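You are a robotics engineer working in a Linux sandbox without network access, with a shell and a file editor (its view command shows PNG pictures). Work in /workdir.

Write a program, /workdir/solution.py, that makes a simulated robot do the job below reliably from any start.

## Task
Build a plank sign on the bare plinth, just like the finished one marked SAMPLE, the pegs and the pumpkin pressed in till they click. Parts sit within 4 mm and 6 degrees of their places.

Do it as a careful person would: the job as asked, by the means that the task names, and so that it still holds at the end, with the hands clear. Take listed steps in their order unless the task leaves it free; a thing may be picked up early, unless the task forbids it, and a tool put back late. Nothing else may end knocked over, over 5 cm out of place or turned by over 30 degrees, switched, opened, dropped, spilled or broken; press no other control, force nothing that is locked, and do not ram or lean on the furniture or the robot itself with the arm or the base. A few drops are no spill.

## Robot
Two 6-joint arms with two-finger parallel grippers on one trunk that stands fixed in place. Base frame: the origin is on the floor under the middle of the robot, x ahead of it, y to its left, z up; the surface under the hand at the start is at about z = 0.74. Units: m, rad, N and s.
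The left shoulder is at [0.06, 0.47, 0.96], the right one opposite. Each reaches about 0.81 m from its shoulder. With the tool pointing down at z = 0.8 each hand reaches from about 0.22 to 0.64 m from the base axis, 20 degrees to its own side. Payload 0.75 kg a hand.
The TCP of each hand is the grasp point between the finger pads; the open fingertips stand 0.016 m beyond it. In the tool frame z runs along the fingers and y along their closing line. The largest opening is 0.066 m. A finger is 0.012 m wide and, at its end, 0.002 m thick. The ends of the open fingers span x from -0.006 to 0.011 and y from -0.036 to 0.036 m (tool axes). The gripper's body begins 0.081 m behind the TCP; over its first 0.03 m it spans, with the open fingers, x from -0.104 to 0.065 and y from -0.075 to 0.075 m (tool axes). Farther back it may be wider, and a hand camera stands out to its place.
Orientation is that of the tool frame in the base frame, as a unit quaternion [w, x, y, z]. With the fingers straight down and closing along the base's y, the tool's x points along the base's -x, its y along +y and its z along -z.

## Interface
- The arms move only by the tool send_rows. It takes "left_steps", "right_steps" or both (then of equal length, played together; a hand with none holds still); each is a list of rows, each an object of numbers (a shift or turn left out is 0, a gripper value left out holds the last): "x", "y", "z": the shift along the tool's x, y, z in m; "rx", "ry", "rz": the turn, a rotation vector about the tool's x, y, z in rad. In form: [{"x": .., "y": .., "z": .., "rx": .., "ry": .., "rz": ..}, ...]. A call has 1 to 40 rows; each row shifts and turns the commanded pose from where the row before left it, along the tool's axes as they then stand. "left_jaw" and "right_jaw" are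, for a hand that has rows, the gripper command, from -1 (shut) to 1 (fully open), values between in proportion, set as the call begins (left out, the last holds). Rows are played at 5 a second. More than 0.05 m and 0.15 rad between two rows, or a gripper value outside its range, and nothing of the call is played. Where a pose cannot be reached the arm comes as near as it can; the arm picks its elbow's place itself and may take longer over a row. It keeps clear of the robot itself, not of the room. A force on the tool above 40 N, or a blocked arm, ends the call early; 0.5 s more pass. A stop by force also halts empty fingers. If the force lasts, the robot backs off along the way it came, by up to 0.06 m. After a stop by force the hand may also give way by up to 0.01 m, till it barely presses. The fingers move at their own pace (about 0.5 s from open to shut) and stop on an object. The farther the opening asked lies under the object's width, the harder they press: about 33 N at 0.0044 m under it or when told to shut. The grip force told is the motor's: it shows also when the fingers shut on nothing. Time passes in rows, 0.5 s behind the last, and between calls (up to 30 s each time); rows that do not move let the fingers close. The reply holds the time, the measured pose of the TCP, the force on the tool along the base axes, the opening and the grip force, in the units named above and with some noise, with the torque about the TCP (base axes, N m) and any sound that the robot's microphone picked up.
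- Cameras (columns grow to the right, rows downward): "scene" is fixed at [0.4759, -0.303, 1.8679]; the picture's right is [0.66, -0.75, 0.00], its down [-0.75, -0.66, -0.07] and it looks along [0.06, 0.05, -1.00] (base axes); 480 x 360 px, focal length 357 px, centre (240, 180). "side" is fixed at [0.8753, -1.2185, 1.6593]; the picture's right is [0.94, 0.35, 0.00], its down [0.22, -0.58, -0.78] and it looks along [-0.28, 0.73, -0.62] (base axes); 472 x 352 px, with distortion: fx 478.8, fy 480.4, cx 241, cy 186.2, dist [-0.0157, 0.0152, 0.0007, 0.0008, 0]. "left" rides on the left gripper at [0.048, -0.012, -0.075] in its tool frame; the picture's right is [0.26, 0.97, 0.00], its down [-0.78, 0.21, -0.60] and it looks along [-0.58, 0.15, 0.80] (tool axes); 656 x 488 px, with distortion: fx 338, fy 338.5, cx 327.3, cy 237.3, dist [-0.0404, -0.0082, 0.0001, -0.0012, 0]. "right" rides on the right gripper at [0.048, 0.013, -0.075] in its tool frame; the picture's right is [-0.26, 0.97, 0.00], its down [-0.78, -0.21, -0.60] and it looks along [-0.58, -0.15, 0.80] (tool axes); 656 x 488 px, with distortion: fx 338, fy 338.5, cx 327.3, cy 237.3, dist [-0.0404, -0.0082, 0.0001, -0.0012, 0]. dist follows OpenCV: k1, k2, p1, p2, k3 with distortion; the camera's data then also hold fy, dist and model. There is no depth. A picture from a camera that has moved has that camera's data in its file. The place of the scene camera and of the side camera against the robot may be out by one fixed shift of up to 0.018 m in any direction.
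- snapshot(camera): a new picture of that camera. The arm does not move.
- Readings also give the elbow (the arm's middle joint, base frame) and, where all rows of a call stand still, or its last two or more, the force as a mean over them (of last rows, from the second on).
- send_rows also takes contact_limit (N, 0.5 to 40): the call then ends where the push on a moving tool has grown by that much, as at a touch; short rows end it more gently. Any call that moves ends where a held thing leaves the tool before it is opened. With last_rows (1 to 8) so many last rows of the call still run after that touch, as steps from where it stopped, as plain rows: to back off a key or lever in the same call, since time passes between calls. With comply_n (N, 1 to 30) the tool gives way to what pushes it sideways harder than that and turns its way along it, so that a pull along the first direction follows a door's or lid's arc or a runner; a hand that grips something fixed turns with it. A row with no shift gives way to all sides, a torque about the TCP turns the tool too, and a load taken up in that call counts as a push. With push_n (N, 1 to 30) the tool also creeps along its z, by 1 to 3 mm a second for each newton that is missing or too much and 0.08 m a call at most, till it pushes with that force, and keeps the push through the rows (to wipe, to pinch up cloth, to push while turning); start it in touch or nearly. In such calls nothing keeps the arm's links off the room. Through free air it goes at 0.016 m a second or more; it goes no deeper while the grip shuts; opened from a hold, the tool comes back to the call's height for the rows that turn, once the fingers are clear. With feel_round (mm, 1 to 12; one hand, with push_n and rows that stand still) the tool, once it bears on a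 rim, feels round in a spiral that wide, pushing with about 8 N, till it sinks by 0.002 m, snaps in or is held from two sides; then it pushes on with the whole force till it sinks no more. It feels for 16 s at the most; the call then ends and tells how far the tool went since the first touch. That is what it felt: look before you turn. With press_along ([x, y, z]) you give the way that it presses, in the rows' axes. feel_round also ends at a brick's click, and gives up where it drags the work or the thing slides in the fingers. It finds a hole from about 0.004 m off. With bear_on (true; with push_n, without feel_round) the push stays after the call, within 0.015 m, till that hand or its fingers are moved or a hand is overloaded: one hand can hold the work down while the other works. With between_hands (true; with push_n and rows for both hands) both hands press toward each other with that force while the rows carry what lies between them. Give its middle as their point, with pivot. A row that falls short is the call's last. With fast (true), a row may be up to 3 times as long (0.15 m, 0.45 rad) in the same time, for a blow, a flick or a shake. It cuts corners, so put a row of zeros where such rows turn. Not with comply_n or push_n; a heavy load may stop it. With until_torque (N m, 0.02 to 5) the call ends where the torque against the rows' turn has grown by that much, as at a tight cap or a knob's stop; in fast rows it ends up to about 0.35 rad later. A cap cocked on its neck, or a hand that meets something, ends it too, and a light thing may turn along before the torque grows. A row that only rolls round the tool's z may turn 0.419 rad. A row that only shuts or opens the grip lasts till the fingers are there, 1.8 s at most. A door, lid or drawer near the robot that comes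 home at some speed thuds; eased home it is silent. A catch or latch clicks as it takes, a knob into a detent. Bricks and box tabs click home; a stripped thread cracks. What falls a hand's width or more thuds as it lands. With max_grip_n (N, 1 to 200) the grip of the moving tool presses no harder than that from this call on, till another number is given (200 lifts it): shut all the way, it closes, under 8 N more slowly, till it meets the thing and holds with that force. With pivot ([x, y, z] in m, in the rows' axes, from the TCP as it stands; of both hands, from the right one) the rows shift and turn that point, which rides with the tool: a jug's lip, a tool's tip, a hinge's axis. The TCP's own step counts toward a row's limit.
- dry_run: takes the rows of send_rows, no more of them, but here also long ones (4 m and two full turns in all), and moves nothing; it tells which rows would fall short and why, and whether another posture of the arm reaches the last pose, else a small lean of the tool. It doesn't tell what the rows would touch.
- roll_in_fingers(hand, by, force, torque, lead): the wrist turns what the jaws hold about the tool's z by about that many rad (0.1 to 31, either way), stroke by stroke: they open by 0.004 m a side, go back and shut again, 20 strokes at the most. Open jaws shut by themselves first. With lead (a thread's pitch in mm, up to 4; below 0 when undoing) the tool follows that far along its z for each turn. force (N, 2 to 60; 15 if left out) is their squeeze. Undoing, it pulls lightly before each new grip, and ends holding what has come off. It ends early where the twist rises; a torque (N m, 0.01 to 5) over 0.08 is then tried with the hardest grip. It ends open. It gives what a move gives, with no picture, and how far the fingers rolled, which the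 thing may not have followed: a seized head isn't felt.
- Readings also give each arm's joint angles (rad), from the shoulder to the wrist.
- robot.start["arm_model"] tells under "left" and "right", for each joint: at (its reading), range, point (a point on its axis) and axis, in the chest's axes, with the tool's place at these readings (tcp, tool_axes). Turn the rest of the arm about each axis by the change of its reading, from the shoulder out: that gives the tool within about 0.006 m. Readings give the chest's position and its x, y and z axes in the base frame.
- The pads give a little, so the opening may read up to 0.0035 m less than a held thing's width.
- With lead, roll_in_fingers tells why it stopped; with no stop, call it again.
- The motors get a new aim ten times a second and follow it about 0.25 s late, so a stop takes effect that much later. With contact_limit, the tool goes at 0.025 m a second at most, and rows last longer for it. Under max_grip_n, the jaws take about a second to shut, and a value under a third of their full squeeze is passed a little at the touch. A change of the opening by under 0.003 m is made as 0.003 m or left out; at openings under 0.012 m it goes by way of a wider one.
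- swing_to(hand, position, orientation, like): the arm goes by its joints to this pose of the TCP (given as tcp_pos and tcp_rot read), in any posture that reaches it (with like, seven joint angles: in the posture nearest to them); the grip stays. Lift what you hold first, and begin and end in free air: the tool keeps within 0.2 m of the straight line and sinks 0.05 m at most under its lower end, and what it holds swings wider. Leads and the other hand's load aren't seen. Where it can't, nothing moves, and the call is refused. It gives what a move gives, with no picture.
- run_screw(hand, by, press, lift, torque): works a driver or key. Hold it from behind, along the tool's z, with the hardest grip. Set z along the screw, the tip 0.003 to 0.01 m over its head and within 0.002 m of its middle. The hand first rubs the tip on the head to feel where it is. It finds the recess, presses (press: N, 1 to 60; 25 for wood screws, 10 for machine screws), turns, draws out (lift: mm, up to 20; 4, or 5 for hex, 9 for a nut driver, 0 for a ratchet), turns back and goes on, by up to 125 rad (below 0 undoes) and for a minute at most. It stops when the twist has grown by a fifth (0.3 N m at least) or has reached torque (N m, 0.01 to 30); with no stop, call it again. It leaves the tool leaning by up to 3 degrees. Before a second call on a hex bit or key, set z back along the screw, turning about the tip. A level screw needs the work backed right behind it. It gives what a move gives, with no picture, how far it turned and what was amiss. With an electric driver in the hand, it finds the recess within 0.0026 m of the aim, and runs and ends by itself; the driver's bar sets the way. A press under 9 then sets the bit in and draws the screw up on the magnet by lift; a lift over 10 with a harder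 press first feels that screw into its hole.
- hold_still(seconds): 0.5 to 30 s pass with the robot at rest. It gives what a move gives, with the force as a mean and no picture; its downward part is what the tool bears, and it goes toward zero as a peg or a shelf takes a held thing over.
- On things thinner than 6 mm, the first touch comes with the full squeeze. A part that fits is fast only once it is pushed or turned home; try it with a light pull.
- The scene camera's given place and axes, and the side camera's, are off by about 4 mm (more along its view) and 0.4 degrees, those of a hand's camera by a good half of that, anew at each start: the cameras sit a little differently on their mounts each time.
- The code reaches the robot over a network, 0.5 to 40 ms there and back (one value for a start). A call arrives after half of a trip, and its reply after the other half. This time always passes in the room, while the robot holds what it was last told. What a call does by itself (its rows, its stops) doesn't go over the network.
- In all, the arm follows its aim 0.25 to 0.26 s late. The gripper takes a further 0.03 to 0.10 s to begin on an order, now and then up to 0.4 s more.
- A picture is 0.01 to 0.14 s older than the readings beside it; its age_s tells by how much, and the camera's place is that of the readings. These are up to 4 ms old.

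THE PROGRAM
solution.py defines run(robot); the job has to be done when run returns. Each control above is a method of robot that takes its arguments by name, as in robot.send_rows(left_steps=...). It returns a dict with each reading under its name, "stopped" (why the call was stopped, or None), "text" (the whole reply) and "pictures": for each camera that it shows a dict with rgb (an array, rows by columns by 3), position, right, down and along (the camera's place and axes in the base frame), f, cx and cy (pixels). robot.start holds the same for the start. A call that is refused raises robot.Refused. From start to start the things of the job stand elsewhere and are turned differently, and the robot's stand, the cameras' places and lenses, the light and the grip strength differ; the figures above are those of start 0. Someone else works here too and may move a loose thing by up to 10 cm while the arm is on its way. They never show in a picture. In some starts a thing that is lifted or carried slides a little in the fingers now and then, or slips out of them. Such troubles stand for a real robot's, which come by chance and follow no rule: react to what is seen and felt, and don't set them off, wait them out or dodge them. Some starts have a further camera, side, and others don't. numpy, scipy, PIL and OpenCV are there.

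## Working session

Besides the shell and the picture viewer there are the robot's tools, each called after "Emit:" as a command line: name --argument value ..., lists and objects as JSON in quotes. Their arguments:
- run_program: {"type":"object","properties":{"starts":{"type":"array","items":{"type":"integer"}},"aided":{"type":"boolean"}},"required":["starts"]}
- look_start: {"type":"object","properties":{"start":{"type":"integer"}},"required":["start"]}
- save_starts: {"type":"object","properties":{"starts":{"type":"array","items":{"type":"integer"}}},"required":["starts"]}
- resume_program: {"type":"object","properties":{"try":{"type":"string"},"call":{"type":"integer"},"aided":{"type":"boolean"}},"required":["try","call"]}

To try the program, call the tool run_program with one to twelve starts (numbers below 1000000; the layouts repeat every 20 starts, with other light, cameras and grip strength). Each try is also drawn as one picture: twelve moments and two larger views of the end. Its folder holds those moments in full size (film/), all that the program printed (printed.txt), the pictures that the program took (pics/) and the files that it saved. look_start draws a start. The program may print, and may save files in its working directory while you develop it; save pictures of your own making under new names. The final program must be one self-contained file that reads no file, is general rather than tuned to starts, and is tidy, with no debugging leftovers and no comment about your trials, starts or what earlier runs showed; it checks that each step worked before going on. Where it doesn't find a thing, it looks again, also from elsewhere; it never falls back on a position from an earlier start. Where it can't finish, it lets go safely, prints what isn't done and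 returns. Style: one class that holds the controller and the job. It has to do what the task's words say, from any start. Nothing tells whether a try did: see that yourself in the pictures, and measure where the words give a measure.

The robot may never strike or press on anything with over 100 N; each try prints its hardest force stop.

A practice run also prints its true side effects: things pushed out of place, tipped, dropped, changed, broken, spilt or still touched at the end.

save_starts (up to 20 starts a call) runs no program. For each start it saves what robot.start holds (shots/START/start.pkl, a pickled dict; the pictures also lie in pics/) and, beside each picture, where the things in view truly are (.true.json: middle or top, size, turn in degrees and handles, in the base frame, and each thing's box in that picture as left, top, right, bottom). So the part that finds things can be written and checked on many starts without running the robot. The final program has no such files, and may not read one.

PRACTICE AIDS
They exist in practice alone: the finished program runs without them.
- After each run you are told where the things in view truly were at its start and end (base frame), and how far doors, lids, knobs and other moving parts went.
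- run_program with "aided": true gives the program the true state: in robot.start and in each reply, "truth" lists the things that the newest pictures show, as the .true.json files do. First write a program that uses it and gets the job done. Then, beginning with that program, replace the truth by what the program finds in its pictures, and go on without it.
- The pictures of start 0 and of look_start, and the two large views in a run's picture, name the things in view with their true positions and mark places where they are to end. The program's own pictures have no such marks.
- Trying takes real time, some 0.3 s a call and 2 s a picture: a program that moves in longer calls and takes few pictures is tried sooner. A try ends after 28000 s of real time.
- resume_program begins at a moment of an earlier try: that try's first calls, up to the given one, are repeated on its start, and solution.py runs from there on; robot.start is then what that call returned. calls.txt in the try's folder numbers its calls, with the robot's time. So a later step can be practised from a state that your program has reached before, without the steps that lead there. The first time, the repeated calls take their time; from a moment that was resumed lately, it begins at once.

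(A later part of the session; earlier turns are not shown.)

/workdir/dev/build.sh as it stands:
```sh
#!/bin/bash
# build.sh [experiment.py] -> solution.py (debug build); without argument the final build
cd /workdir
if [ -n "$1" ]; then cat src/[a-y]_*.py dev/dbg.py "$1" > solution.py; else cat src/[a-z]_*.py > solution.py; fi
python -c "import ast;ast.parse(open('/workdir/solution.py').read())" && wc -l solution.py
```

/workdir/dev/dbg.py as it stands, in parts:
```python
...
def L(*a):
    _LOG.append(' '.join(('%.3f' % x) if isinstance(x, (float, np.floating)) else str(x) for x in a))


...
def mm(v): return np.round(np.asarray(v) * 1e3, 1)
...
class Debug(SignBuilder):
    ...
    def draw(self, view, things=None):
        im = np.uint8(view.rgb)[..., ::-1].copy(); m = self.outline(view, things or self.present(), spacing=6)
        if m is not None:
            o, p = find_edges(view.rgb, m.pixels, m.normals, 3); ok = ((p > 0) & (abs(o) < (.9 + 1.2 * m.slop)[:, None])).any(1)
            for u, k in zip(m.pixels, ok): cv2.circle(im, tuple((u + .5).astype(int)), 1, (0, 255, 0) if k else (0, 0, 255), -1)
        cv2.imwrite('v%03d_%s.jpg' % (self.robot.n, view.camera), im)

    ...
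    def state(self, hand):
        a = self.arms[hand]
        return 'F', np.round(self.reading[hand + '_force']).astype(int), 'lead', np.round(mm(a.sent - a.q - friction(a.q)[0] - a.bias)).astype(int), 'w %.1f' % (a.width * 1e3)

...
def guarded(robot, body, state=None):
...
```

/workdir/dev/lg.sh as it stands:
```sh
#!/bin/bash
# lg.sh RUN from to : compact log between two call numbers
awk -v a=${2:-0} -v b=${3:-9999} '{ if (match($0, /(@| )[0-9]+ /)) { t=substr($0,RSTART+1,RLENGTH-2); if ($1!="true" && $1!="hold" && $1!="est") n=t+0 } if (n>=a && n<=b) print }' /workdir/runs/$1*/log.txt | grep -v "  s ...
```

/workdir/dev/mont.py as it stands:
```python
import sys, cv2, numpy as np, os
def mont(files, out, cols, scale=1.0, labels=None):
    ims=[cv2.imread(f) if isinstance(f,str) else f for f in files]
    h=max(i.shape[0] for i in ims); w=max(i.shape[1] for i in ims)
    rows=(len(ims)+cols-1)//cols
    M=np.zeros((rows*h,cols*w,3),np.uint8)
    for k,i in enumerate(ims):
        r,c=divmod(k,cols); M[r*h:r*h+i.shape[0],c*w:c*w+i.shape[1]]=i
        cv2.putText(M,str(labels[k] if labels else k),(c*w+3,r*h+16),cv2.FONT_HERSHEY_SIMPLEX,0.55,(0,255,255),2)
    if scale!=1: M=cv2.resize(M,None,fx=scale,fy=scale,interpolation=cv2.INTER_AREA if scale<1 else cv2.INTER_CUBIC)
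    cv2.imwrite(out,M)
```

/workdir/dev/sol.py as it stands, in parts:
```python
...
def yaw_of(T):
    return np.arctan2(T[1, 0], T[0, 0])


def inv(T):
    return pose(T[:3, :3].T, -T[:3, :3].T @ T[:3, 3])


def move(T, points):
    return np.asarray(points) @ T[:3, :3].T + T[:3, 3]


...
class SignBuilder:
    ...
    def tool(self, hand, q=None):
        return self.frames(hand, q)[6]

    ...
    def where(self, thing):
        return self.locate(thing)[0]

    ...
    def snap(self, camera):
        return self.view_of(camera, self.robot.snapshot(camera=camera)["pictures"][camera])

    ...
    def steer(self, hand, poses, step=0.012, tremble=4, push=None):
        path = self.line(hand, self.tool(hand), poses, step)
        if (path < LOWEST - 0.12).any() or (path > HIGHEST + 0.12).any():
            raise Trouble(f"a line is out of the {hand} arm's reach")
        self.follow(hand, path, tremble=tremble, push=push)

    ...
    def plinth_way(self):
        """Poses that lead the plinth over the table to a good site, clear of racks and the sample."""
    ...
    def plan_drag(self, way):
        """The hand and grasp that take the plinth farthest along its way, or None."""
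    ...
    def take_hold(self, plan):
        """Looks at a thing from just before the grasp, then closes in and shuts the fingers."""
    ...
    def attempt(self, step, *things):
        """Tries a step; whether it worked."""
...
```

```bash
cd /workdir; cat src/h_planning.py
```

```text
    # ------------------------------------------------------------ planning

    def task(self, thing, site=None):
        """The poses in the sign that a part may take, with the plinth where it is or at a site.

        The part begins to go in from `rise` over its goal, and is let go `sink` over it at most.
        """
        site, rise, sink = self.where(self.plinth) if site is None else site, 0.012, 0
        if thing.name == "post":
            places, rise = [SOCKETS[[post is thing for post in self.posts].index(True)]], rise + TENON
        elif thing.name == "plank":
            level = [plank is thing for plank in self.planks].index(True)
            places, depth = [plank_place(level)], POST_TOP - level * PLANK_HIGH
            rise, sink = depth + 0.016, max(0, depth - 0.05)
        elif thing.form is RAIL:
            places = [shift(0, SOCKET_Y, RAIL_Z) @ turn(np.pi * axis) for axis in (0 * X, X, Y, Z)]
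        else:
            holes = [(x, SOCKET_Y, RAIL_Z + RAIL_HALF) for x in (-PEG_X, PEG_X)]
            holes = holes if thing.form is PEG else [(*PUMPKIN_AT, PLINTH_TOP)]
            places = [shift(hole - (thing.form.tip + thing.form.depth) * Z) @ turn(roll * Z)
                      for hole in holes for roll in degrees(180, 15)[1:]]
            rise, sink = rise + thing.form.depth + 0.02 * (thing.form is PUMPKIN), -0.001 - 0.002 * (thing.form is PUMPKIN)
        taken = [(inv(self.where(self.plinth)) @ self.where(other))[:3, 3]
                 for other in self.things if other.seated and other.form is thing.form and other is not thing]
        places = [T for T in places if all(np.linalg.norm(T[:3, 3] - at) > 0.02 for at in taken)]
        return Record(goals=site @ np.array(places), rise=rise, sink=sink, extra=0.0)

    def effort(self, hand, hold, poses, rise, sink=0):
        """How awkward it is to reach tool poses, to back off from them and to rise above them."""
        at, backed, above = (strain(self.solve(hand, T)) for T in (
            shift(0, 0, sink) @ poses, shift(0, 0, sink) @ poses @ hold.back, shift(0, 0, rise) @ poses))
        return at + above / 2 + backed / 4

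    def fits_in(self, hand, hold, T, rise, planes, own, spare=0.0):
        """Whether the hand has room to take or leave a thing at tool pose T, and to lift it."""
        everything = np.vstack([planes, own])
        checks = ((T, hold.gape, everything), (T @ hold.back, hold.gape, everything), (T, hold.width - 0.003, planes),
                  (shift(0, 0, rise / 2) @ T, hold.width, planes), (shift(0, 0, rise) @ T, hold.width, planes))
        return all(self.room(hand, self.solve(hand, U), near, opening, finger_planes=planes) > spare
                   for U, opening, near in checks)

    def lift_of(self, thing):
        if thing.name == "plank" and thing.parent is self.plinth:
            return TABLE + RAIL_Z + 0.01 - self.where(thing)[2, 3]
        return 0.055 if thing.form.pieces else 0.04

    def plan(self, thing, task, holds=None, start=None):
        """The best hand and grasp for moving a thing to one of a task's goals, or None."""
        start = self.where(thing) if start is None else start
        planes, lift = self.obstacles(but=[thing]), self.lift_of(thing)
        whim = 0.4 * max(0, thing.tries - 1)
        options = [(hold.costs + self.effort(hand, hold, start @ hold.ways, lift) + self.rng.uniform(0, whim), hand, hold)
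                   for hand, hold in itertools.product(HANDS, holds or thing.form.grasps)]
        best, own = Record(cost=HOPELESS), planes_of([(thing.form, start)])
        for takes, hand, hold in sorted(options, key=lambda option: option[0].min()):
            if takes.min() + np.min(task.extra) > best.cost - 0.1:
                break
            gives = self.giving(hand, hold, task)
            take = next((k for k in np.argsort(takes)[:12] if takes[k] + gives.min() < best.cost - 0.1
                         and self.fits_in(hand, hold, start @ hold.ways[k], lift, planes, own)), None)
            if take is not None:
                cost, goal = self.choose_goal(hand, thing, hold, task, planes, best.cost - takes[take])
                if goal is not None:
                    best = Record(cost=cost + takes[take], thing=thing, hand=hand, hold=hold, way=hold.ways[take],
                                  task=task, poses=[goal, shift(0, 0, task.rise) @ goal])
        return best if best.cost < HOPELESS else None

    def giving(self, hand, hold, task):
        return task.extra + self.effort(hand, hold, task.goals @ hold.T, task.rise, task.sink)

    def choose_goal(self, hand, thing, hold, task, planes, limit=HOPELESS, spare=0.0):
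        """The cost and the pose of the easiest goal at which a hand with this grasp has room."""
        costs = self.giving(hand, hold, task)
        for k in np.argsort(costs)[:25]:
            T = shift(0, 0, task.sink) @ task.goals[k]
            if costs[k] < limit and self.fits_in(hand, hold, T @ hold.T, task.rise - task.sink, planes,
                                                 planes_of([(thing.form, T)]), spare):
                return costs[k], task.goals[k]
        return np.inf, None

    @staticmethod
    def clearance(placed, form, rest, states, table=1):
        """How far a thing that rests at each (x, y, yaw) is, seen from above, from all that is placed."""
        def cell(points):
            return (points[..., :2] - MAP_CORNER) / CELL

        free = np.ones(MAP_SIZE, np.uint8) * table
        for other, T in placed:
            cv2.fillConvexPoly(free, cv2.convexHull(np.int32(cell(move(T, other.cloud)) + 0.5)), 0)
        distance = np.minimum(cv2.distanceTransform(free, cv2.DIST_L2, 5), 100) * np.float32(CELL)
        points = move(rest, form.cloud)[:, :2]
        points = points[np.unique(np.round(points / 0.02), axis=0, return_index=True)[1]]
        corners = move(rest, np.vstack([body.points for body in form.solids]))[:, :2]
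        points = np.vstack([points, corners[ConvexHull(corners).vertices]]) @ (1, 1j)
        at = np.exp(1j * states[:, 2:]) * points + states[:, :1] + 1j * states[:, 1:2]
        return sample(distance, cell(np.stack([at.real, at.imag], -1))).min(1)

    def fixed(self):
        return self.placed([self.post_rack, self.plank_rack, self.sample]) + [(PLATFORM, np.eye(4))]

    def loose(self):
        return [thing for thing in self.present() if not thing.seated and thing.parent is None
                and not among(thing, (self.post_rack, self.plank_rack, self.sample, self.plinth))]

    def ease(self, things, places, sites):
        """What it takes, obstacles apart, to bring each of some like parts to each place at each site."""
        chance = np.full((len(things), len(places), len(sites)), 1e-30)
        starts = np.array([self.where(thing) for thing in things])[:, None]
        for hand, hold in itertools.product(HANDS, things[0].form.grasps):
            takes = (hold.costs + self.effort(hand, hold, starts @ hold.ways, 0.04)).min(1)
            if takes.min() < 4:
                gives = 1.7 * strain(self.solve(hand, sites @ (np.array(places) @ hold.T)[:, None]))
                chance += np.exp(-(takes[:, None, None] + gives) / 0.3)
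        return -0.3 * np.log(chance)

    def site_costs(self, states):
        """How ill each (x, y, yaw) of the plinth suits the building."""
        sites = np.array([flat(*state) for state in states])
        posts = self.ease(self.posts, [shift(0, 0, 0.03) @ T for T in SOCKETS], sites)
        planks = self.ease(self.planks, [shift(0, SOCKET_Y, RAIL_Z + 0.012)], sites)
        beside = self.clearance(self.placed(self.planks + self.posts), BOARD, np.eye(4), states)
        posts = np.minimum(posts[0, 0] + posts[1, 1], posts[0, 1] + posts[1, 0])
        tools = sites @ np.array([pointing((*PUMPKIN_AT, 0.043), heading, 0.8) for heading in (1.2, 1.6, 2.0)])[:, None]
        front = np.min([strain(self.solve(hand, tools)) for hand in HANDS], 0)
        front += np.exp((0.24 - tools[..., 0, 3] + 0.13 * tools[..., 0, 2]) / 0.02)
        far = np.max([np.linalg.norm(states[:, :2] - arm.shoulder[:2, 3], axis=1) for arm in self.arms.values()], 0)
        return 0.4 * (posts + np.minimum(planks, 3.5).sum((0, 1)) / 2 + np.minimum(front.min(0), 3) / 1.5
                      + np.exp((0.085 - beside) / 0.02) + np.exp((far - 0.74) / 0.04))

    def plinth_way(self):
        """Poses that lead the plinth over the table to a good site, clear of racks and the sample."""
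        T = self.where(self.plinth)
        axes = [now + step * np.arange(np.ceil((low - now) / step), np.floor((high - now) / step) + 1)
                for now, step, low, high in ((T[0, 3], 0.015, 0.23, 0.8), (T[1, 3], 0.015, -0.42, 0.42))]
        axes.append(yaw_of(T) + np.radians(7.5) * np.arange(-16, 17))
        grid = np.stack(np.meshgrid(*axes, indexing="ij"), -1)
        states = grid.reshape(-1, 3)
        first = np.linalg.norm(states - (*T[:2, 3], yaw_of(T)), axis=1).argmin()
        hard = self.clearance(self.fixed(), PLINTH, np.eye(4), states)
        toll = 1 + 6 * np.exp(-hard / 0.012) + np.where(hard < min(0.009, hard[first] - 0.002), 1e3, 0)
        for thing in self.loose():
            toll += 0.6 * (self.clearance(self.placed([thing]), PLINTH, np.eye(4), states) < 0.02)
        index, moves, size = np.arange(len(states)).reshape(grid.shape[:3]), [], grid.shape[:3]
        for step in list(itertools.product((-1, 0, 1), repeat=3))[14:]:
            a, b = (index[tuple(slice(max(0, way * k), n + min(0, way * k)) for k, n in zip(step, size))].ravel()
                    for way in (1, -1))
            moves.append((a, b, np.linalg.norm(np.multiply(step, (0.015, 0.015, 0.022))) * (toll[a] + toll[b]) / 2))
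        a, b, length = map(np.concatenate, zip(*moves))
        cost, before = dijkstra(csr_matrix((length, (a, b)), (len(states),) * 2), False, first, True)
        ends = np.flatnonzero((cost < 5) & (states[:, 0] < 0.52) & (np.abs(states[:, 1]) < 0.25) & (index.ravel() % 2 == 0))
        ends = np.r_[first, ends]
        cost = cost[ends] + self.site_costs(states[ends]) + 0.3 * np.exp(-hard[ends] / 0.012) + 0.25 * (ends != first)
        way = [ends[cost.argmin()]]
        while way[-1] != first:
            way.append(before[way[-1]])
        way = states[way[::-1]]
        way[1:-1] = (way[:-2] + way[1:-1] + way[2:]) / 3
        return [flat(*state) for state in way]

    def plan_drag(self, way):
        """The hand and grasp that take the plinth farthest along its way, or None."""
        options, planes = [], self.obstacles(but=[self.plinth])
        for hand, hold in itertools.product(HANDS, PLINTH.grasps):
            for T, cost in zip(hold.ways, hold.costs):
                efforts = self.effort(hand, hold, np.array(way) @ T, 0.0)
                count = np.argmin(np.r_[efforts < 4, False])
                if count > 1:
                    options.append((cost + efforts[:count].max() / 2, count, hand, hold, T))

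        def worth(option):
            return option[0] + 3 * (1 - option[1] / len(way)) + (option[1] < len(way))

        best = None
        for cost, count, hand, hold, T in sorted(options, key=worth)[:60]:
            if best and worth((cost, count)) >= worth(best):
                break
            if self.fits_in(hand, hold, way[0] @ T, 0.0, planes, planes_of([(PLINTH, way[0])])):
                clear = [self.room(hand, self.solve(hand, U @ T), planes, hold.gape) > 0.003 for U in way[:count]]
                option = cost, np.argmin(clear + [False]), hand, hold, T
                if option[1] > 1 and (best is None or worth(option) < worth(best)):
                    best = option
        return best and Record(thing=self.plinth, poses=way[1:best[1]], hand=best[2], hold=best[3], way=best[4])

    def plan_rack(self):
        """A short pull on the plank rack, by one of its planks, if that brings a far plank within reach; or None."""
        rack, *racked = self.family(self.plank_rack)
        T = self.where(rack)
        steps = np.array([0 * X] + [far * turn(way * Z)[:3, 0] for way in degrees(180, 15) for far in (0.025, RACK_PULL)])
        starts = np.array([[shift(step) @ self.where(plank) for plank in racked] for step in steps])[:, :, None]
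        costs = np.min([(hold.costs + self.effort(hand, hold, starts @ hold.ways, 0.04)).min(2)
                        for hand, hold in itertools.product(HANDS, PLANK.grasps)], 0).max(1)
        others = self.placed(self.present(but=[rack] + racked)) + [(PLATFORM, np.eye(4))]
        room = self.clearance(others, PLANK_RACK, np.eye(4), (*T[:2, 3], yaw_of(T)) + steps)
        best = np.where(room > min(0.01, room[0] - 0.002), costs, np.inf).argmin()
        if costs[0] < FAR_PLANK or costs[best] > costs[0] - 0.4:
            return None
        plank = max(racked, key=lambda plank: self.middle(plank) @ steps[best])
        return self.plan(plank, Record(goals=shift(steps[best]) @ self.where(plank)[None], rise=0, sink=0, extra=0.0))

    def onward(self, thing, places, site):
        """What it would take to set a part in from each of some like places, with the plinth at a site."""
        costs, task, options = np.full(len(places), BLOCKED), self.task(thing, site), []
        planes = self.obstacles(but=self.loose() + [thing, self.plinth])
        for hand, hold in itertools.product(HANDS, thing.form.grasps):
            ways = [T for T in [hold.T, turn(np.pi * Z) @ hold.T][:1 + bool(thing.form.pieces)] if (places[0] @ T)[2, 2] < -0.6]
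            give = self.giving(hand, hold, task).min() if ways else np.inf
            if give < 4:
                takes = hold.costs.min() + np.min([self.effort(hand, hold, places @ T, self.lift_of(thing)) for T in ways], 0)
                options.append((give, takes, hand, hold))
        for give, takes, hand, hold in sorted(options, key=lambda option: option[0] + option[1].min()):
            if (give + takes < np.minimum(costs, costs.min() + 2) - 0.3).any():
                costs = np.minimum(costs, takes + self.choose_goal(hand, thing, hold, task, planes, 4)[0])
        return costs

    def parking(self, thing, way, rest=None, sink=0):
        """The task of laying a part at a free place, off the plinth's way, from where it can go into the sign."""
        rest = thing.form.rests[0] if rest is None else rest
        states = np.array(list(itertools.product(np.arange(0.24, 0.66, 0.03), np.arange(-0.66, 0.67, 0.03), degrees(180, 30)[1:])))
        others = self.placed([other for other in self.loose() if other is not thing]) + [(PLINTH, T) for T in way]
        room = self.clearance(self.fixed() + others, thing.form, rest, states, self.table)
        tall = self.clearance([(BOARD, way[-1])] + self.placed([post for post in self.posts if not post.seated]),
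                              thing.form, rest, states)
        keep = np.argsort(-np.minimum(room / 0.022, tall / 0.06))[:max(100, np.sum((room > 0.022) & (tall > 0.06)))]
        places = np.array([flat(*state) @ rest for state in states[keep]])
        extra = self.onward(thing, places, way[-1]) + 2 * np.exp(-room[keep] / 0.025) + 4 * np.exp(-tall[keep] / 0.05)
        extra += np.linalg.norm(places[:, :2, 3] - self.where(thing)[:2, 3], axis=1)
        twins = [np.eye(4)] + [turn(np.pi * X)] * (thing.form is RAIL)
        return Record(goals=np.vstack([places @ twin for twin in twins]), rise=0.04, sink=sink, extra=np.tile(extra, len(twins)))
```

```bash
cd /workdir; cat src/b_shapes.py; ls runs/045_start128 | head -80; cat dev/m.py
```

```text
# ---------------------------------------------------------------- shapes

FACES = 14
# Tints against the table's, as warmth, lack of green and lightness (see tints).
DARK, TAN, CREAM = (0.74, 0.02, -0.18), (0.8, -0.16, -0.03), (0.3, -0.05, 0.12)
SHADE, ORANGE = (0.55, 0.0, -0.62), (1.45, 0.06, -0.12)


def solid(points, colour=None):
    """A convex body: its corners and its planes, padded to a fixed count."""
    points = np.asarray(points, float)
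    planes = np.unique(np.round(ConvexHull(points).equations, 6) + 0.0, axis=0)
    planes = np.vstack([planes, np.tile([0, 0, 0, -9.0], (FACES - len(planes), 1))])
    return Record(points=points, planes=planes, colour=colour)


def box(xs, ys, zs, colour=None):
    return solid(list(itertools.product(xs, ys, zs)), colour)


def block(half_x, half_y, low, high, colour=None, x=0, y=0):
    return box((x - half_x, x + half_x), (y - half_y, y + half_y), (low, high), colour)


def drum(radius, low, high, colour):
    return solid([(x, y, z) for x, y in circle(radius * 0.92, 0, 0, 8) for z in (low, high)], colour)


def oblong(half_x, half_y, x=0, y=0):
    return [(x + i * half_x, y + j * half_y) for i, j in ((-1, -1), (1, -1), (1, 1), (-1, 1))]


def circle(radius, x, y, sides=10):
    radius /= np.cos(np.pi / sides)
    steps = np.arange(sides) * 2 * np.pi / sides
    return list(zip(x + radius * np.cos(steps), y + radius * np.sin(steps)))


def rim(outline, z, facing=Z):
    """Edges, as (start, end, normal, normal), round an opening in a level face."""
    return [((*a, z), (*b, z), facing, facing) for a, b in zip(outline, outline[1:] + outline[:1])]


def prism(outline, low, high):
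    pairs = list(zip(outline, outline[1:] + outline[:1]))
    sides = [unit([b[1] - a[1], a[0] - b[0], 0]) for a, b in pairs]
    edges = []
    for i, (a, b) in enumerate(pairs):
        edges += [((*a, high), (*b, high), Z, sides[i]), ((*a, low), (*b, low), -Z, sides[i]),
                  ((*a, low), (*a, high), sides[i - 1], sides[i])]
    return edges


def skin(body, spacing):
    """Points all over a body's surface."""
    found = [body.points]
    for a, b, c in body.points[ConvexHull(body.points).simplices]:
        n = int(max(np.linalg.norm([b - a, c - a, c - b], axis=1)) / spacing * 2) + 1
        i, j = np.triu_indices(n + 1)
        found.append(a + np.outer(i, b - a) / n + np.outer(j - i, c - a) / n)
    found = np.vstack(found)
    first = np.unique(np.round(found / spacing), axis=0, return_index=True)[1]
    return found[np.union1d(first, np.arange(len(body.points)))]


def shape(solids, edges=(), pieces=(), spacing=0.012):
    """What a thing looks like: its sharp edges, or the round pieces it is made of."""
    beads = []
    for number, (a, b, first, second) in enumerate(np.array(edges, float)):
        count = int(np.linalg.norm(b - a) / 0.0015) + 1
        beads += [(*(a + (b - a) * (k + 0.5) / count), *(b - a) / count, *first, *second, number)
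                  for k in range(count)]
    return Record(solids=solids, beads=np.array(beads), pieces=pieces, roll=0 * ROLL, rests=[np.eye(4)],
                  planes=np.array([body.planes for body in solids]),
                  cloud=np.vstack([skin(body, spacing) for body in solids]))


def knob(radius, half_height, shaft, stem, colour):
    """A pumpkin head on a pointed shaft, about the head's middle; seated, the head stays a little proud."""
    tip = -half_height - shaft
    arc, around = np.linspace(-np.pi / 2, np.pi / 2, 11), np.arange(28) * np.pi / 14
    head = zip(radius * (0.47 + 0.53 * np.cos(arc)), half_height * np.sin(arc))
    pin = zip([0.0011, 0.00265, 0.00265], [tip, tip + 0.007, 0])
    pieces = [np.array([(r * np.cos(a), r * np.sin(a), z) for r, z in line for a in around]) for line in (head, pin)]
    solids = [drum(radius, -half_height, half_height, colour), drum(0.00265, tip, -half_height, TAN),
              drum(0.002, half_height, half_height + stem, SHADE)]
    made = shape(solids, pieces=pieces)
    made.radius, made.tip, made.half_height, made.roll = radius, tip, half_height, ROLL
    made.depth = shaft - 0.0012
    made.rests = [shift(0, 0, radius * 0.93) @ turn(-tilt * Y) for tilt in (1.47, 1)] + [shift(0, 0, -tip)]
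    return made


PLINTH_TOP, SOCKET_X, SOCKET_Y, SOCKET_HALF = 0.026, 0.1, 0.022, 0.0095
POST_TOP, POST_HALF, TENON, TENON_HALF = 0.181, 0.013, 0.022, 0.009
PLANK_HALF, PLANK_HIGH, PLANKS = 0.095, 0.036, 5
RAIL_HALF, PEG_X, POST_HOLE, PUMPKIN_AT = 0.008, 0.104, -0.004, (0.085, -0.026)
RAIL_Z = PLINTH_TOP + POST_TOP + RAIL_HALF
MOUTH = [(0.013, -0.0072), (0.004, -0.0072), (0.004, 0.0072), (0.013, 0.0072)]

PLINTH = shape([block(0.135, 0.05, 0, PLINTH_TOP, DARK)]
               + [block(0.006, 0.006, 0.024, 0.025, SHADE, x, SOCKET_Y) for x in (-SOCKET_X, SOCKET_X)],
               prism(oblong(0.135, 0.05), 0, PLINTH_TOP) + rim(circle(0.0032, *PUMPKIN_AT), PLINTH_TOP)
               + [edge for x in (-SOCKET_X, SOCKET_X)
                  for edge in rim(oblong(SOCKET_HALF, SOCKET_HALF, x, SOCKET_Y), PLINTH_TOP)])
PLAIN_POST = shape([block(POST_HALF, POST_HALF, 0, POST_TOP, DARK), block(TENON_HALF, TENON_HALF, -TENON, 0, TAN)],
                   prism(oblong(POST_HALF, POST_HALF), 0, POST_TOP))
POST = shape(PLAIN_POST.solids,
             prism(oblong(POST_HALF, POST_HALF), 0, POST_TOP)
             + prism(oblong(TENON_HALF, TENON_HALF), -TENON, -0.001)[1::3]
             + prism(oblong(TENON_HALF, TENON_HALF), -TENON, -0.001)[2::3]
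             + rim(MOUTH, POST_TOP)[:3] + rim(circle(0.0032, POST_HOLE, 0), POST_TOP)
             + [((POST_HALF, y, 0), (POST_HALF, y, POST_TOP - 0.007), X, X) for y in (-0.0046, 0.0046)])
PLANK = shape([block(PLANK_HALF, 0.004, 0, PLANK_HIGH)],
              prism(oblong(PLANK_HALF, 0.004), 0, PLANK_HIGH))
RAIL = shape([block(0.125, 0.016, -RAIL_HALF, RAIL_HALF, DARK)],
             prism(oblong(0.125, 0.016), -RAIL_HALF, RAIL_HALF)
             + [edge for x in (-PEG_X, PEG_X) for up in (-1, 1)
                for edge in rim(circle(0.00375, x, 0), up * RAIL_HALF, up * Z)])
PEG = knob(0.0157, 0.0107, 0.0338, 0.007, CREAM)
PUMPKIN = knob(0.0227, 0.0155, 0.021, 0.01, ORANGE)
PLANK_SLOTS = [shift(0, 0.052 * (k - 2), 0.006) for k in range(PLANKS)]
PLANK_RACK = shape([block(0.105, 0.12, 0, 0.013, TAN)],
                   prism(oblong(0.105, 0.12), 0, 0.013)
                   + [edge for slot in PLANK_SLOTS for edge in rim(oblong(0.0973, 0.005, y=slot[1, 3]), 0.013)])
POST_RACK = shape([block(0.1, 0.08, 0, 0.036, TAN)],
                  prism(oblong(0.1, 0.08), 0, 0.036)
                  + [edge for x in (-0.07, 0, 0.07) for edge in rim(circle(0.0035, x, -0.05), 0.036)])
SOCKETS = [shift(-SOCKET_X, SOCKET_Y, PLINTH_TOP), shift(SOCKET_X, SOCKET_Y, PLINTH_TOP) @ turn(np.pi * Z)]
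POST_SLOTS = [shift(x, 0.05, 0.036) for x in (-0.045, 0.045)]
SAMPLE = shape([block(0.135, 0.05, 0, PLINTH_TOP, DARK),
                block(0.125, 0.016, RAIL_Z - RAIL_HALF, RAIL_Z + RAIL_HALF, DARK, y=SOCKET_Y),
                block(0.088, 0.004, PLINTH_TOP, RAIL_Z, y=SOCKET_Y),
                block(0.019, 0.019, PLINTH_TOP, 0.065, ORANGE, *PUMPKIN_AT)]
               + [block(POST_HALF, POST_HALF, PLINTH_TOP, RAIL_Z, DARK, x, SOCKET_Y)
                  for x in (-SOCKET_X, SOCKET_X)]
               + [block(0.013, 0.013, RAIL_Z + RAIL_HALF, 0.248, CREAM, x, SOCKET_Y) for x in (-PEG_X, PEG_X)],
               prism(oblong(0.135, 0.05), 0, PLINTH_TOP)
               + prism(oblong(0.125, 0.016, y=SOCKET_Y), RAIL_Z - RAIL_HALF, RAIL_Z + RAIL_HALF)
               + [edge for x in (-SOCKET_X, SOCKET_X) for edge in
                  prism(oblong(POST_HALF, POST_HALF, x, SOCKET_Y), PLINTH_TOP, RAIL_Z - RAIL_HALF)[2::3]])


def plank_place(level):
    return shift(0, SOCKET_Y, PLINTH_TOP + level * PLANK_HIGH)


def grounded(form, T):
    """A pose lowered or raised till the shape touches the ground."""
    return shift(0, 0, -move(T, form.cloud)[:, 2].min()) @ T


for bar, over in ((PLAIN_POST, Y), (POST, Y), (PLANK, X), (RAIL, X)):
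    bar.rests = [grounded(bar, turn(angle * over)) for angle in (0, np.pi / 2)]
FACE_UP, FACE_DOWN = (Record(**{**vars(PLANK), "rests": [grounded(PLANK, turn(angle * X))]})
                      for angle in (-np.pi / 2, np.pi / 2))

OPENING, SPARE = 0.066, 0.014
FINGER = shape([solid([(x, y, 0.016) for x in (-0.003, 0.0105) for y in (0, 0.0025)]
                      + [(x, y, -0.045) for x in (-0.031, 0.023) for y in (0, 0.029)]),
                box((-0.031, 0.023), (0, 0.035), (-0.08, -0.045))], spacing=0.005)
PALM = shape([box((-0.037, 0.027), (-0.075, 0.075), (-0.098, -0.076)),
              box((0.03, 0.066), (-0.026, 0.026), (-0.1, -0.073)),
              box((-0.115, -0.037), (-0.027, 0.027), (-0.14, -0.095)),
              box((-0.037, 0.035), (-0.036, 0.036), (-0.225, -0.098))], spacing=0.01)
LOWER_LINK = shape([box((-FOREARM - 0.03, 0.025), (-0.036, 0.036), (-0.036, 0.036))])
UPPER_LINK = shape([box((-0.07, 0.03), (-0.045, 0.045), (-0.12, UPPER_ARM + 0.03))])
PLATFORM = shape([box((-0.4, 0.19), (-0.9, 0.9), (0.7, 0.84))], spacing=1)
ROOM = shape([box((-0.4, 1.5), (-1.2, 1.2), (0.5, TABLE))] + PLATFORM.solids, spacing=1)
BOARD = shape([block(SOCKET_X + POST_HALF, POST_HALF, 0, RAIL_Z, y=SOCKET_Y)], spacing=0.02)
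MIRROR = np.diag([1.0, -1, 1, 1])


def planes_of(placed):
    """The planes, in the base frame, of shapes given with their poses."""
    return np.vstack([form.planes @ inv(T) for form, T in placed])


def heights(points, planes):
    """How far each point lies over each plane of each body."""
    rows = np.float32(planes.reshape(-1, 4))
    return (np.float32(points) @ rows[:, :3].T + rows[:, 3]).reshape(len(points), -1, FACES)


def gap(form, T, planes):
    """How near a shape comes to any of the bodies, up to 0.1 m."""
    points = move(T, form.cloud)
    middle = (points.min(0) + points.max(0)) / 2
    near = heights(middle[None], planes)[0].max(1) < np.linalg.norm(np.ptp(points, axis=0)) / 2 + 0.06
    return min(0.1, heights(points, planes[near]).max(2).min()) if near.any() else 0.1


def grasp(point, closing, approach, tilt, depth, width, cost):
    """A tool pose that pinches a point, depth behind the fingertips, tilted about the closing line.

    Its ways are the tool poses, each with a cost, from which shutting the fingers leads to it.
    """
    axes = turn(tilt * closing)[:3, :3] @ np.c_[np.cross(closing, approach), closing, approach]
    pinch = np.array([0.0035, 0, 0.016 - depth])
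    T = pose(axes, point) @ shift(-pinch)
    return Record(T=T, pinch=pinch, width=width, gape=np.clip(width + SPARE, 0.028, OPENING),
                  ways=T[None], costs=np.array([cost]))


def degrees(limit, step):
    return np.radians(np.arange(-limit, limit + 1, step))


def grasps(form):
    """The ways to take hold of a thing, in its own frame."""
    both, found = (1, -1), []
    if form.pieces:
        for tilt, depth in itertools.product(degrees(140, 10), (0.0105, 0.008, 0.0055)):
            found.append(grasp(0.002 * abs(np.sin(tilt)) * Z, Y, -Z, tilt, depth, 2 * form.radius,
                               0.9 * abs(tilt) + 0.15 * (tilt < 0) + 1.25 - 120 * depth))
    elif form is POST:
        for closing, tilt, height in itertools.product((Y, -Y, X, -X), degrees(90, 15), (0.166, 0.125, 0.085)):
            found.append(grasp(height * Z, closing, -Z, tilt, 0.016, 2 * POST_HALF, 0.3 * abs(closing[0]) + 4 * height))
    elif form is PLANK:
        for side, tilt, x in itertools.product(both, degrees(30, 10), (0, -0.015, 0.015, -0.03, 0.03)):
            found.append(grasp((x, 0, 0.026), side * Y, -Z, tilt, 0.01, 0.008, 1.5 * abs(tilt) + 20 * abs(x)))
    elif form is FACE_UP or form is FACE_DOWN:
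        for side, tilt, x in itertools.product(both, degrees(50, 10), (0, -0.03, 0.03)):
            found.append(grasp((x, 0, PLANK_HIGH / 2), side * Z, -form.rests[0][2, :3], tilt,
                               (0.0012 - 0.0068 * abs(np.sin(tilt))) / np.cos(tilt), PLANK_HIGH, abs(tilt) + 10 * abs(x)))
    elif form is RAIL:
        for side, up, tilt, x in itertools.product(both, both, degrees(45, 15), (0, -0.03, 0.03, -0.08, 0.08)):
            for closing, approach, width in ((Y, Z, 0.032), (Z, Y, 0.016)):
                found.append(grasp((x, 0, 0), side * closing, up * approach, tilt, 0.0035 - 0.004 * abs(tilt), width,
                                   0.7 * abs(tilt) + 500 * x * x))
    elif form is PLINTH:
        for end, side, tilt in itertools.product(both, both, degrees(40, 10)):
            for closing, wall in ((end * X, 0.135 - SOCKET_X - SOCKET_HALF), (Y, 0.05 - SOCKET_Y - SOCKET_HALF)):
                point = np.array([end * SOCKET_X, SOCKET_Y, PLINTH_TOP - 0.002]) + closing * (SOCKET_HALF + wall / 2)
                found.append(grasp(point, side * closing, -Z, tilt, 0.005 - 0.005 * abs(tilt), wall, abs(tilt)))
    skews = degrees(0 if form is POST else 32, 4)
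    for hold in found:
        points = move(inv(hold.T), form.cloud)
        hold.back = shift(0, 0, min(-0.04, points[np.abs(points[:, 0]) < 0.025, 2].min() - 0.022))
        if form.pieces:
            hold.ways = np.array([turn(roll * Z) @ hold.T for roll in degrees(180, 10)[1:]])
        else:
            hold.ways = np.array([hold.T @ turn(skew * X, hold.pinch) for skew in skews])
            hold.costs = hold.costs + 4 * np.abs(skews)
    return found


def rough_grasps(form, T):
    """Ways to take a peg or the pumpkin at T from above, good enough to lay it down elsewhere.

    Where the fingers have to close along its shaft, they take the head by its rim.
    """
    found, tilts = [], np.radians([-30, -15, 0, 15, 30, 40, 46, 50, 54])
    for heading, tilt in itertools.product(degrees(180, 10)[1:], tilts):
        axes = pointing(0 * Z, heading, tilt)[:3, :3]
        _, closing, approach = axes.T @ T[:3, :3]
        along = abs(closing[2])
        pinches = [(depth * form.radius / PEG.radius, 2 * form.radius, 3 * along ** 2 + 1.2 - 120 * depth)
                   for depth in (0.009, 0.005, 0.001) if along < 0.83]
        if along > 0.88:
            pinches = [(-0.003, 2 * form.half_height + 0.002, 13 - 10 * along)]
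        for depth, width, cost in pinches:
            found.append(grasp(0 * Z, closing, approach, 0, depth, width, cost + abs(tilt) / 2))
            found[-1].back = shift(axes[2] * (0.022 + 1.3 * form.radius))
    return found


for graspable in (PEG, PUMPKIN, POST, PLANK, FACE_UP, FACE_DOWN, RAIL, PLINTH):
    graspable.grasps = grasps(graspable)
PLAIN_POST.grasps = POST.grasps
calls.txt
ck_045_draw_near.pkl
ck_052_draw_near.pkl
ck_075_drag.pkl
ck_086_drag.pkl
ck_086_draw_near.pkl
ck_098_drag.pkl
ck_098_draw_near.pkl
ck_109_drag.pkl
ck_109_draw_near.pkl
ck_120_mount_pumpkin.pkl
ck_147_mount_post.pkl
ck_170_mount_post.pkl
ck_192_mount_plank.pkl
ck_194_end.pkl
film
film.png
log.txt
pics
printed.txt
solution.py
v005_left.jpg
v005_right.jpg
v007_left.jpg
v009_left.jpg
v011_left.jpg
v013_left.jpg
v015_left.jpg
v017_left.jpg
v019_left.jpg
v022_right.jpg
v025_right.jpg
v027_right.jpg
v029_right.jpg
v031_right.jpg
v033_right.jpg
v033_scene.jpg
v035_right.jpg
v037_right.jpg
v039_right.jpg
v041_right.jpg
v043_right.jpg
v045_right.jpg
v047_left.jpg
v050_left.jpg
v052_left.jpg
v057_right.jpg
v059_right.jpg
v061_right.jpg
v063_left.jpg
v077_right.jpg
v089_right.jpg
v101_right.jpg
v112_right.jpg
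v123_right.jpg
v134_left.jpg
v136_left.jpg
v141_left.jpg
v151_right.jpg
v160_left.jpg
v165_left.jpg
v170_left.jpg
v173_right.jpg
v183_left.jpg
v187_left.jpg
v192_left.jpg
import sys,glob
from mont import mont
run=glob.glob(f'/workdir/runs/{sys.argv[1]}*')[0]; cols=int(sys.argv[2]); sc=float(sys.argv[3])
fs=[]
for a in sys.argv[4:]:
    if '-' in a:
        lo,hi=map(int,a.split('-')); fs+=[f for f in sorted(glob.glob(run+'/v*.jpg')) if lo<=int(f.split('/')[-1][1:].split('_')[0])<=hi]
    else: fs+=sorted(glob.glob(run+'/v%03d*.jpg'%int(a)))
mont(fs,'/workdir/dev/a.png',cols,sc,[f.split('/')[-1][:-4] for f in fs])
```

```bash
cd /workdir/dev; python m.py 045_start128 2 0.8 77 89 101 112; cat ../runs/045_start128/printed.txt | cut -c1-600 | head
```

```text
Not set in: plank, plank, plank, plank, plank, rail, peg, peg (the plank can't be moved to a better place).
['52:the rail is not where it should be', '84:the right arm was stopped: stopped in row 7 (right hand): the held thi', '96:the right arm was stopped: stopped in row 7 (right hand): the held thi', '107:the right arm was stopped: stopped in row 8 (right hand): the held thi', '118:the right arm was stopped: stopped in row 12 (right hand): the held th', "192:the plank can't be moved to a better place"]
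calls 194 sim 506 real 868 cpu 69
```

View /workdir/dev/a.png

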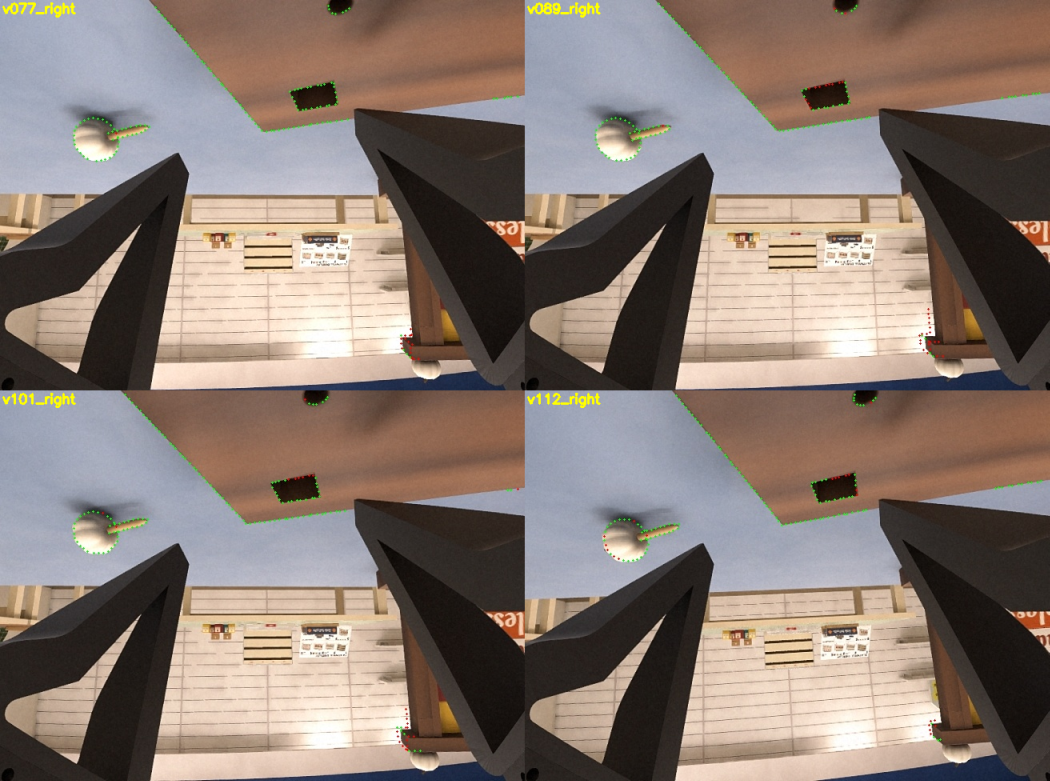

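```bash
cd /workdir; cat > dev/x7.py <<'E'

FILM = False
def plinth_truth(b):
    T = b.robot.truth; T = T.get('things', []) if isinstance(T, dict) else T
    return [([round(1e3*c, 1) for c in t['centre']], t['yaw'], t['tilt']) for t in T if 'bare' in t['name']]
def body(b):
    way = b.plinth_way()
    plan = b.plan_drag(way); hand = plan.hand
    L('WAY', len(way), len(plan.poses), [np.round([*T[:2, 3], yaw_of(T)], 3).tolist() for T in way[:8]])
    b.take_hold(plan)
    b.draw(b.snap(hand)); L('T', plinth_truth(b))
    inside = inv(b.tool(hand)) @ b.where(b.plinth)
    L('pinch', mm(move(inv(inside), plan.hold.pinch)), 'q', b.arms[hand].q)
    z0 = b.tool(hand)[2, 3]
    for T in plan.poses[:6]:
        b.attempt(lambda: b.steer(hand, [T @ inv(inside)], 0.01, tremble=0, push=(-1.5 * Z, plan.hold.pinch)))
        b.draw(b.snap(hand))
        L('STEP', b.robot.n, mm(move(b.tool(hand), plan.hold.pinch) - move(T @ inv(inside), plan.hold.pinch)), *b.state(hand), plinth_truth(b))
def run(robot):
    guarded(robot, body, '/workdir/runs/045_start128/ck_075_drag.pkl')
E
dev/build.sh dev/x7.py; dev/lg.sh 045_start135 340 430 | cut -c1-200
```

```text
2550 solution.py
 settle 340 tries 1 left 2.8
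 settle 343 tries 3 left 1.6
 shut 344 w 28.9 grip 24.200
 guide 348 f 0 miss [0.2 -1 2.1] rot [0 0.4 -0.1] w 28.7
 watch 354 in hand [0.7 0 0.7] mm [3.3 -1.2 -0.1] deg scatter [0.5, 0.5]
 settle 356 tries 2 left 0.4
 guide 357 f 0 miss [0.5 0.6 -1.3] rot [-0.1 -0.2 -0.1] w 28.7
 guide 358 f 3 miss [0.5 -1.7 -4.6] rot [-0.8 -0.1 -0.2] w 28.7
 settle 361 tries 2 left 1.0
 guide 362 f 0 miss [0 1.2 5.3] rot [0.5 -0.1 0.2] w 28.7
 guide 363 f 3 miss [0.4 1.3 3 ] rot [0.1 -0.1 0.2] w 28.7
 guide 365 f 0 miss [0.1 1.6 5.3] rot [0.5 -0.2 0.4] w 28.7
 guide 366 f 3 miss [0.4 1.1 2.8] rot [0.2 -0.2 0.1] w 28.7
 guide 368 f 0 miss [-0.4 2.9 5.6] rot [0.6 -0.1 0.5] w 28.7
 guide 369 f 3 miss [0.4 2.2 3.2] rot [0.3 -0.2 0.2] w 28.7
 guide 371 f 0 miss [-0 1.8 5.5] rot [0.7 0.2 0.1] w 28.7
 guide 372 f 3 miss [0.5 2.6 2.9] rot [0.3 -0 0.2] w 28.7
 guide 374 f 0 miss [0 2.1 5.5] rot [0.6 -0.2 0.3] w 28.7
 guide 375 f 3 miss [-0 2.8 3.1] rot [0.5 -0.1 0.1] w 28.7
 guide 377 f 0 miss [-0.7 2.3 5.5] rot [0.7 -0.1 0.3] w 28.7
 guide 378 f 3 miss [1 2.8 2.7] rot [0.3 -0.2 0.3] w 28.7
 guide 380 f 0 miss [0.3 2.7 5.3] rot [0.5 -0.3 0.6] w 28.7
 guide 381 f 3 miss [0.5 3.3 3.1] rot [0.3 -0 0.1] w 28.7
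 guide 383 f 0 miss [0.3 3.4 5.6] rot [0.9 -0.2 0.3] w 28.7
 guide 384 f 3 miss [0.7 3.3 2.9] rot [0.4 -0.2 0.2] w 28.7
 guide 386 f 0 miss [0.9 3.5 5.5] rot [0.6 -0.1 0.1] w 28.7
 guide 387 f 3 miss [1.2 4 3 ] rot [0.4 -0.1 0.3] w 28.7
 guide 389 f 0 miss [0.7 3 5.5] rot [0.5 -0.1 0.2] w 28.7
 guide 390 f 3 miss [0.5 4.2 3 ] rot [0.3 -0.3 0.3] w 28.7
 guide 392 f 0 miss [0.7 3.7 5.6] rot [0.6 -0.1 0.3] w 28.7
 guide 393 f 3 miss [0.5 4 2.9] rot [0.4 -0.1 0.1] w 28.7
 guide 395 f 0 miss [0.2 4.4 5.3] rot [0.6 0.2 0.2] w 28.7
 guide 396 f 3 miss [0.5 4 3 ] rot [0.2 -0.3 0.2] w 28.7
 guide 398 f 0 miss [0.5 4.4 5.6] rot [0.7 -0.5 0.4] w 28.7
 guide 399 f 3 miss [0.1 4.8 3 ] rot [0.7 -0.1 0.1] w 28.7
 guide 401 f 0 miss [-0.1 4.9 5.3] rot [0.8 0.1 0.3] w 28.7
 guide 402 f 3 miss [1.4 4.7 3.1] rot [0.4 -0.1 0.3] w 28.7
!! 403 the peg doesn't find its hole @ mount>mount>seat_knob>tap_in
> recover left @403 t=1031
> recover right @403 t=1031
> mount peg @404 t=1035
 guide 406 f 0 miss [-0.6 2.7 1.9] rot [0.3 0.4 -0 ] w 28.7
 see 408 left d 0.4mm 0.0deg ok: 10 bad: ['post']
 see 410 left d 0.2mm 0.1deg ok: 8 bad: ['rail', 'post']
 see 412 left d 0.1mm 0.1deg ok: 9 bad: ['rail', 'post']
 see 414 left d 0.7mm 0.1deg ok: 6 bad: ['rail', 'post', 'plank']
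 see 416 left d 0.4mm 0.1deg ok: 6 bad: ['rail', 'peg', 'post', 'plank']
 watch 416 in hand [-0.3 0.2 -0.2] mm [20 -2.7 -0.6] deg scatter [2.1, 3.3]
!! 416 the post is not where it should be @ mount>mount>seat_knob>watch>watch>lose
> recover left @416 t=1069
> recover right @416 t=1069
> mount peg @416 t=1069
 guide 419 f 0 miss [0.5 6.8 6.7] rot [0.5 -0.2 0.6] w 28.7
 settle 421 tries 2 left 3.4
 guide 422 f 1 miss [-0.4 2.3 0.8] rot [0.2 -0.1 0.2] w 28.7
> release peg @422 t=1092
> park peg @424 t=1096
! park Blocked("the peg can't be moved to a better place")
!! 424 the peg can't be moved to a better place @ mount>mount>fetch>park
> recover left @424 t=1096
> recover right @424 t=1096
```

Emit:
resume_program --try "045_start128" --call 75 --aided true

```text
start 128: the program ran to its end; ended at 268 s after 21 calls; force stops 0; side effects: ps plinth is still touched; picture: runs/046_start128/film.png
truly, at the start (base frame, m): bare sign plinth middle [0.581, -0.012, 0.753], turned -67.0 degrees; grooved post middle [0.535, -0.305, 0.856], turned 180.0 degrees; grooved post middle [0.535, -0.395, 0.856], turned -90.0 degrees; green plank middle [0.477, 0.277, 0.764], turned -96.0 degrees; orange plank middle [0.581, 0.267, 0.764], turned -96.0 degrees; white plank middle [0.374, 0.287, 0.764], turned -96.0 degrees; red plank middle [0.529, 0.272, 0.764], turned -96.0 degrees; yellow plank middle [0.425, 0.282, 0.764], turned -96.0 degrees; sign cap rail middle [0.31, -0.058, 0.748], turned 72.0 degrees; cream pumpkin peg middle [0.717, -0.224, 0.754], turned 39.0 degrees; cream pumpkin peg middle [0.514, -0.508, 0.754], turned -39.0 degrees; orange wooden pumpkin middle [0.321, -0.212, 0.762], turned 179.0 degrees; plank rack middle [0.477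, 0.277, 0.746], turned -96.0 degrees; post and peg rack middle [0.485, -0.35, 0.758], turned -90.0 degrees
truly, at the end (base frame, m): bare sign plinth middle [0.563, 0.017, 0.753], turned -65.0 degrees; grooved post middle [0.535, -0.305, 0.856], turned 180.0 degrees; grooved post middle [0.535, -0.395, 0.856], turned -90.0 degrees; green plank middle [0.477, 0.277, 0.764], turned -96.0 degrees; orange plank middle [0.581, 0.267, 0.764], turned -96.0 degrees; white plank middle [0.374, 0.287, 0.764], turned -96.0 degrees; red plank middle [0.529, 0.272, 0.764], turned -96.0 degrees; yellow plank middle [0.425, 0.282, 0.764], turned -96.0 degrees; sign cap rail middle [0.456, 0.473, 0.748], turned 0.0 degrees; cream pumpkin peg middle [0.717, -0.224, 0.754], turned 39.0 degrees; cream pumpkin peg middle [0.514, -0.508, 0.754], turned -39.0 degrees; orange wooden pumpkin middle [0.321, -0.212, 0.762], turned 179.0 degrees; plank rack middle [0.477, 0.277, 0.746], turned -96.0 degrees; post and peg rack middle [0.485, -0.35, 0.758], turned -90.0 degrees; finished sample sign middle [0.82, 0.186, 0.867], turned -78.0 degrees
['87:the right arm was stopped: stopped in row 5 (right hand): the held thi']
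calls 96 sim 268 real 60 cpu 6
```

```bash
cd /workdir; cat runs/046_start128/log.txt | cut -c1-260; cd dev; python m.py 046_start128 3 0.55 84-97
```

```text
WAY 16 15 [[0.577, -0.004, -1.17], [0.562, -0.014, -1.039], [0.547, -0.019, -0.908], [0.532, -0.019, -0.777], [0.517, -0.019, -0.646], [0.502, -0.019, -0.515], [0.487, -0.014, -0.384], [0.472, -0.004, -0.253]]
  hold right cost 0.0 at [122.2  22.   24. ] z [ 0.    0.64 -0.77] y [-1.  0.  0.] skew 9
  see 77 right d 0.5mm 0.1deg ok: 3 bad: []
  settle 80 tries 1 left 1.0
  settle 82 tries 2 left 1.7
  shut 83 w 26.0 grip 31.800
T [([582.0, -12.0, 753.0], -67.0, 0)]
pinch [122.3  22.8  26.5] q [ 0.63   1.063  0.93  -0.605  0.601  0.832]
STEP 86 [ 0.1 -1.4  0.2] F [-6 -4  2] lead [ 2  7  4 -5 -6  7] w 25.2 [([581.0, -13.0, 753.0], -68.0, 0)]
   STOP 87 stopped in row 5 (right hand): the held thing left the tool; the commanded pose is now the measured one
!! 87 the right arm was stopped: stopped in row 5 (right hand): the held thing left the tool; the commanded pose is now the measured one @ <lambda>>steer>follow>send
STEP 88 [-0.1  1.6  4.1] F [-7 -5  1] lead [-2 -5  5  8 -5 -4] w 0.0 [([582.0, -17.0, 753.0], -68.0, 0)]
STEP 90 [ 2.9 -4.1 -2.4] F [6 0 1] lead [ 6  0  6 13  2 -9] w 0.0 [([582.0, -17.0, 753.0], -68.0, 0)]
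STEP 92 [  7.2 -10.5  -2.3] F [14  3  2] lead [18  0  5  4  5  5] w 0.0 [([581.0, -15.0, 753.0], -68.0, 0)]
STEP 94 [ 10.  -13.4  -1.3] F [11  0  1] lead [ 25   2   4 -12   7  21] w 0.0 [([576.0, -4.0, 753.0], -67.0, 0)]
STEP 96 [  9.6 -11.6  -0.9] F [14  2  2] lead [20  2  6  8  5  3] w 0.0 [([563.0, 17.0, 753.0], -65.0, 0)]
```

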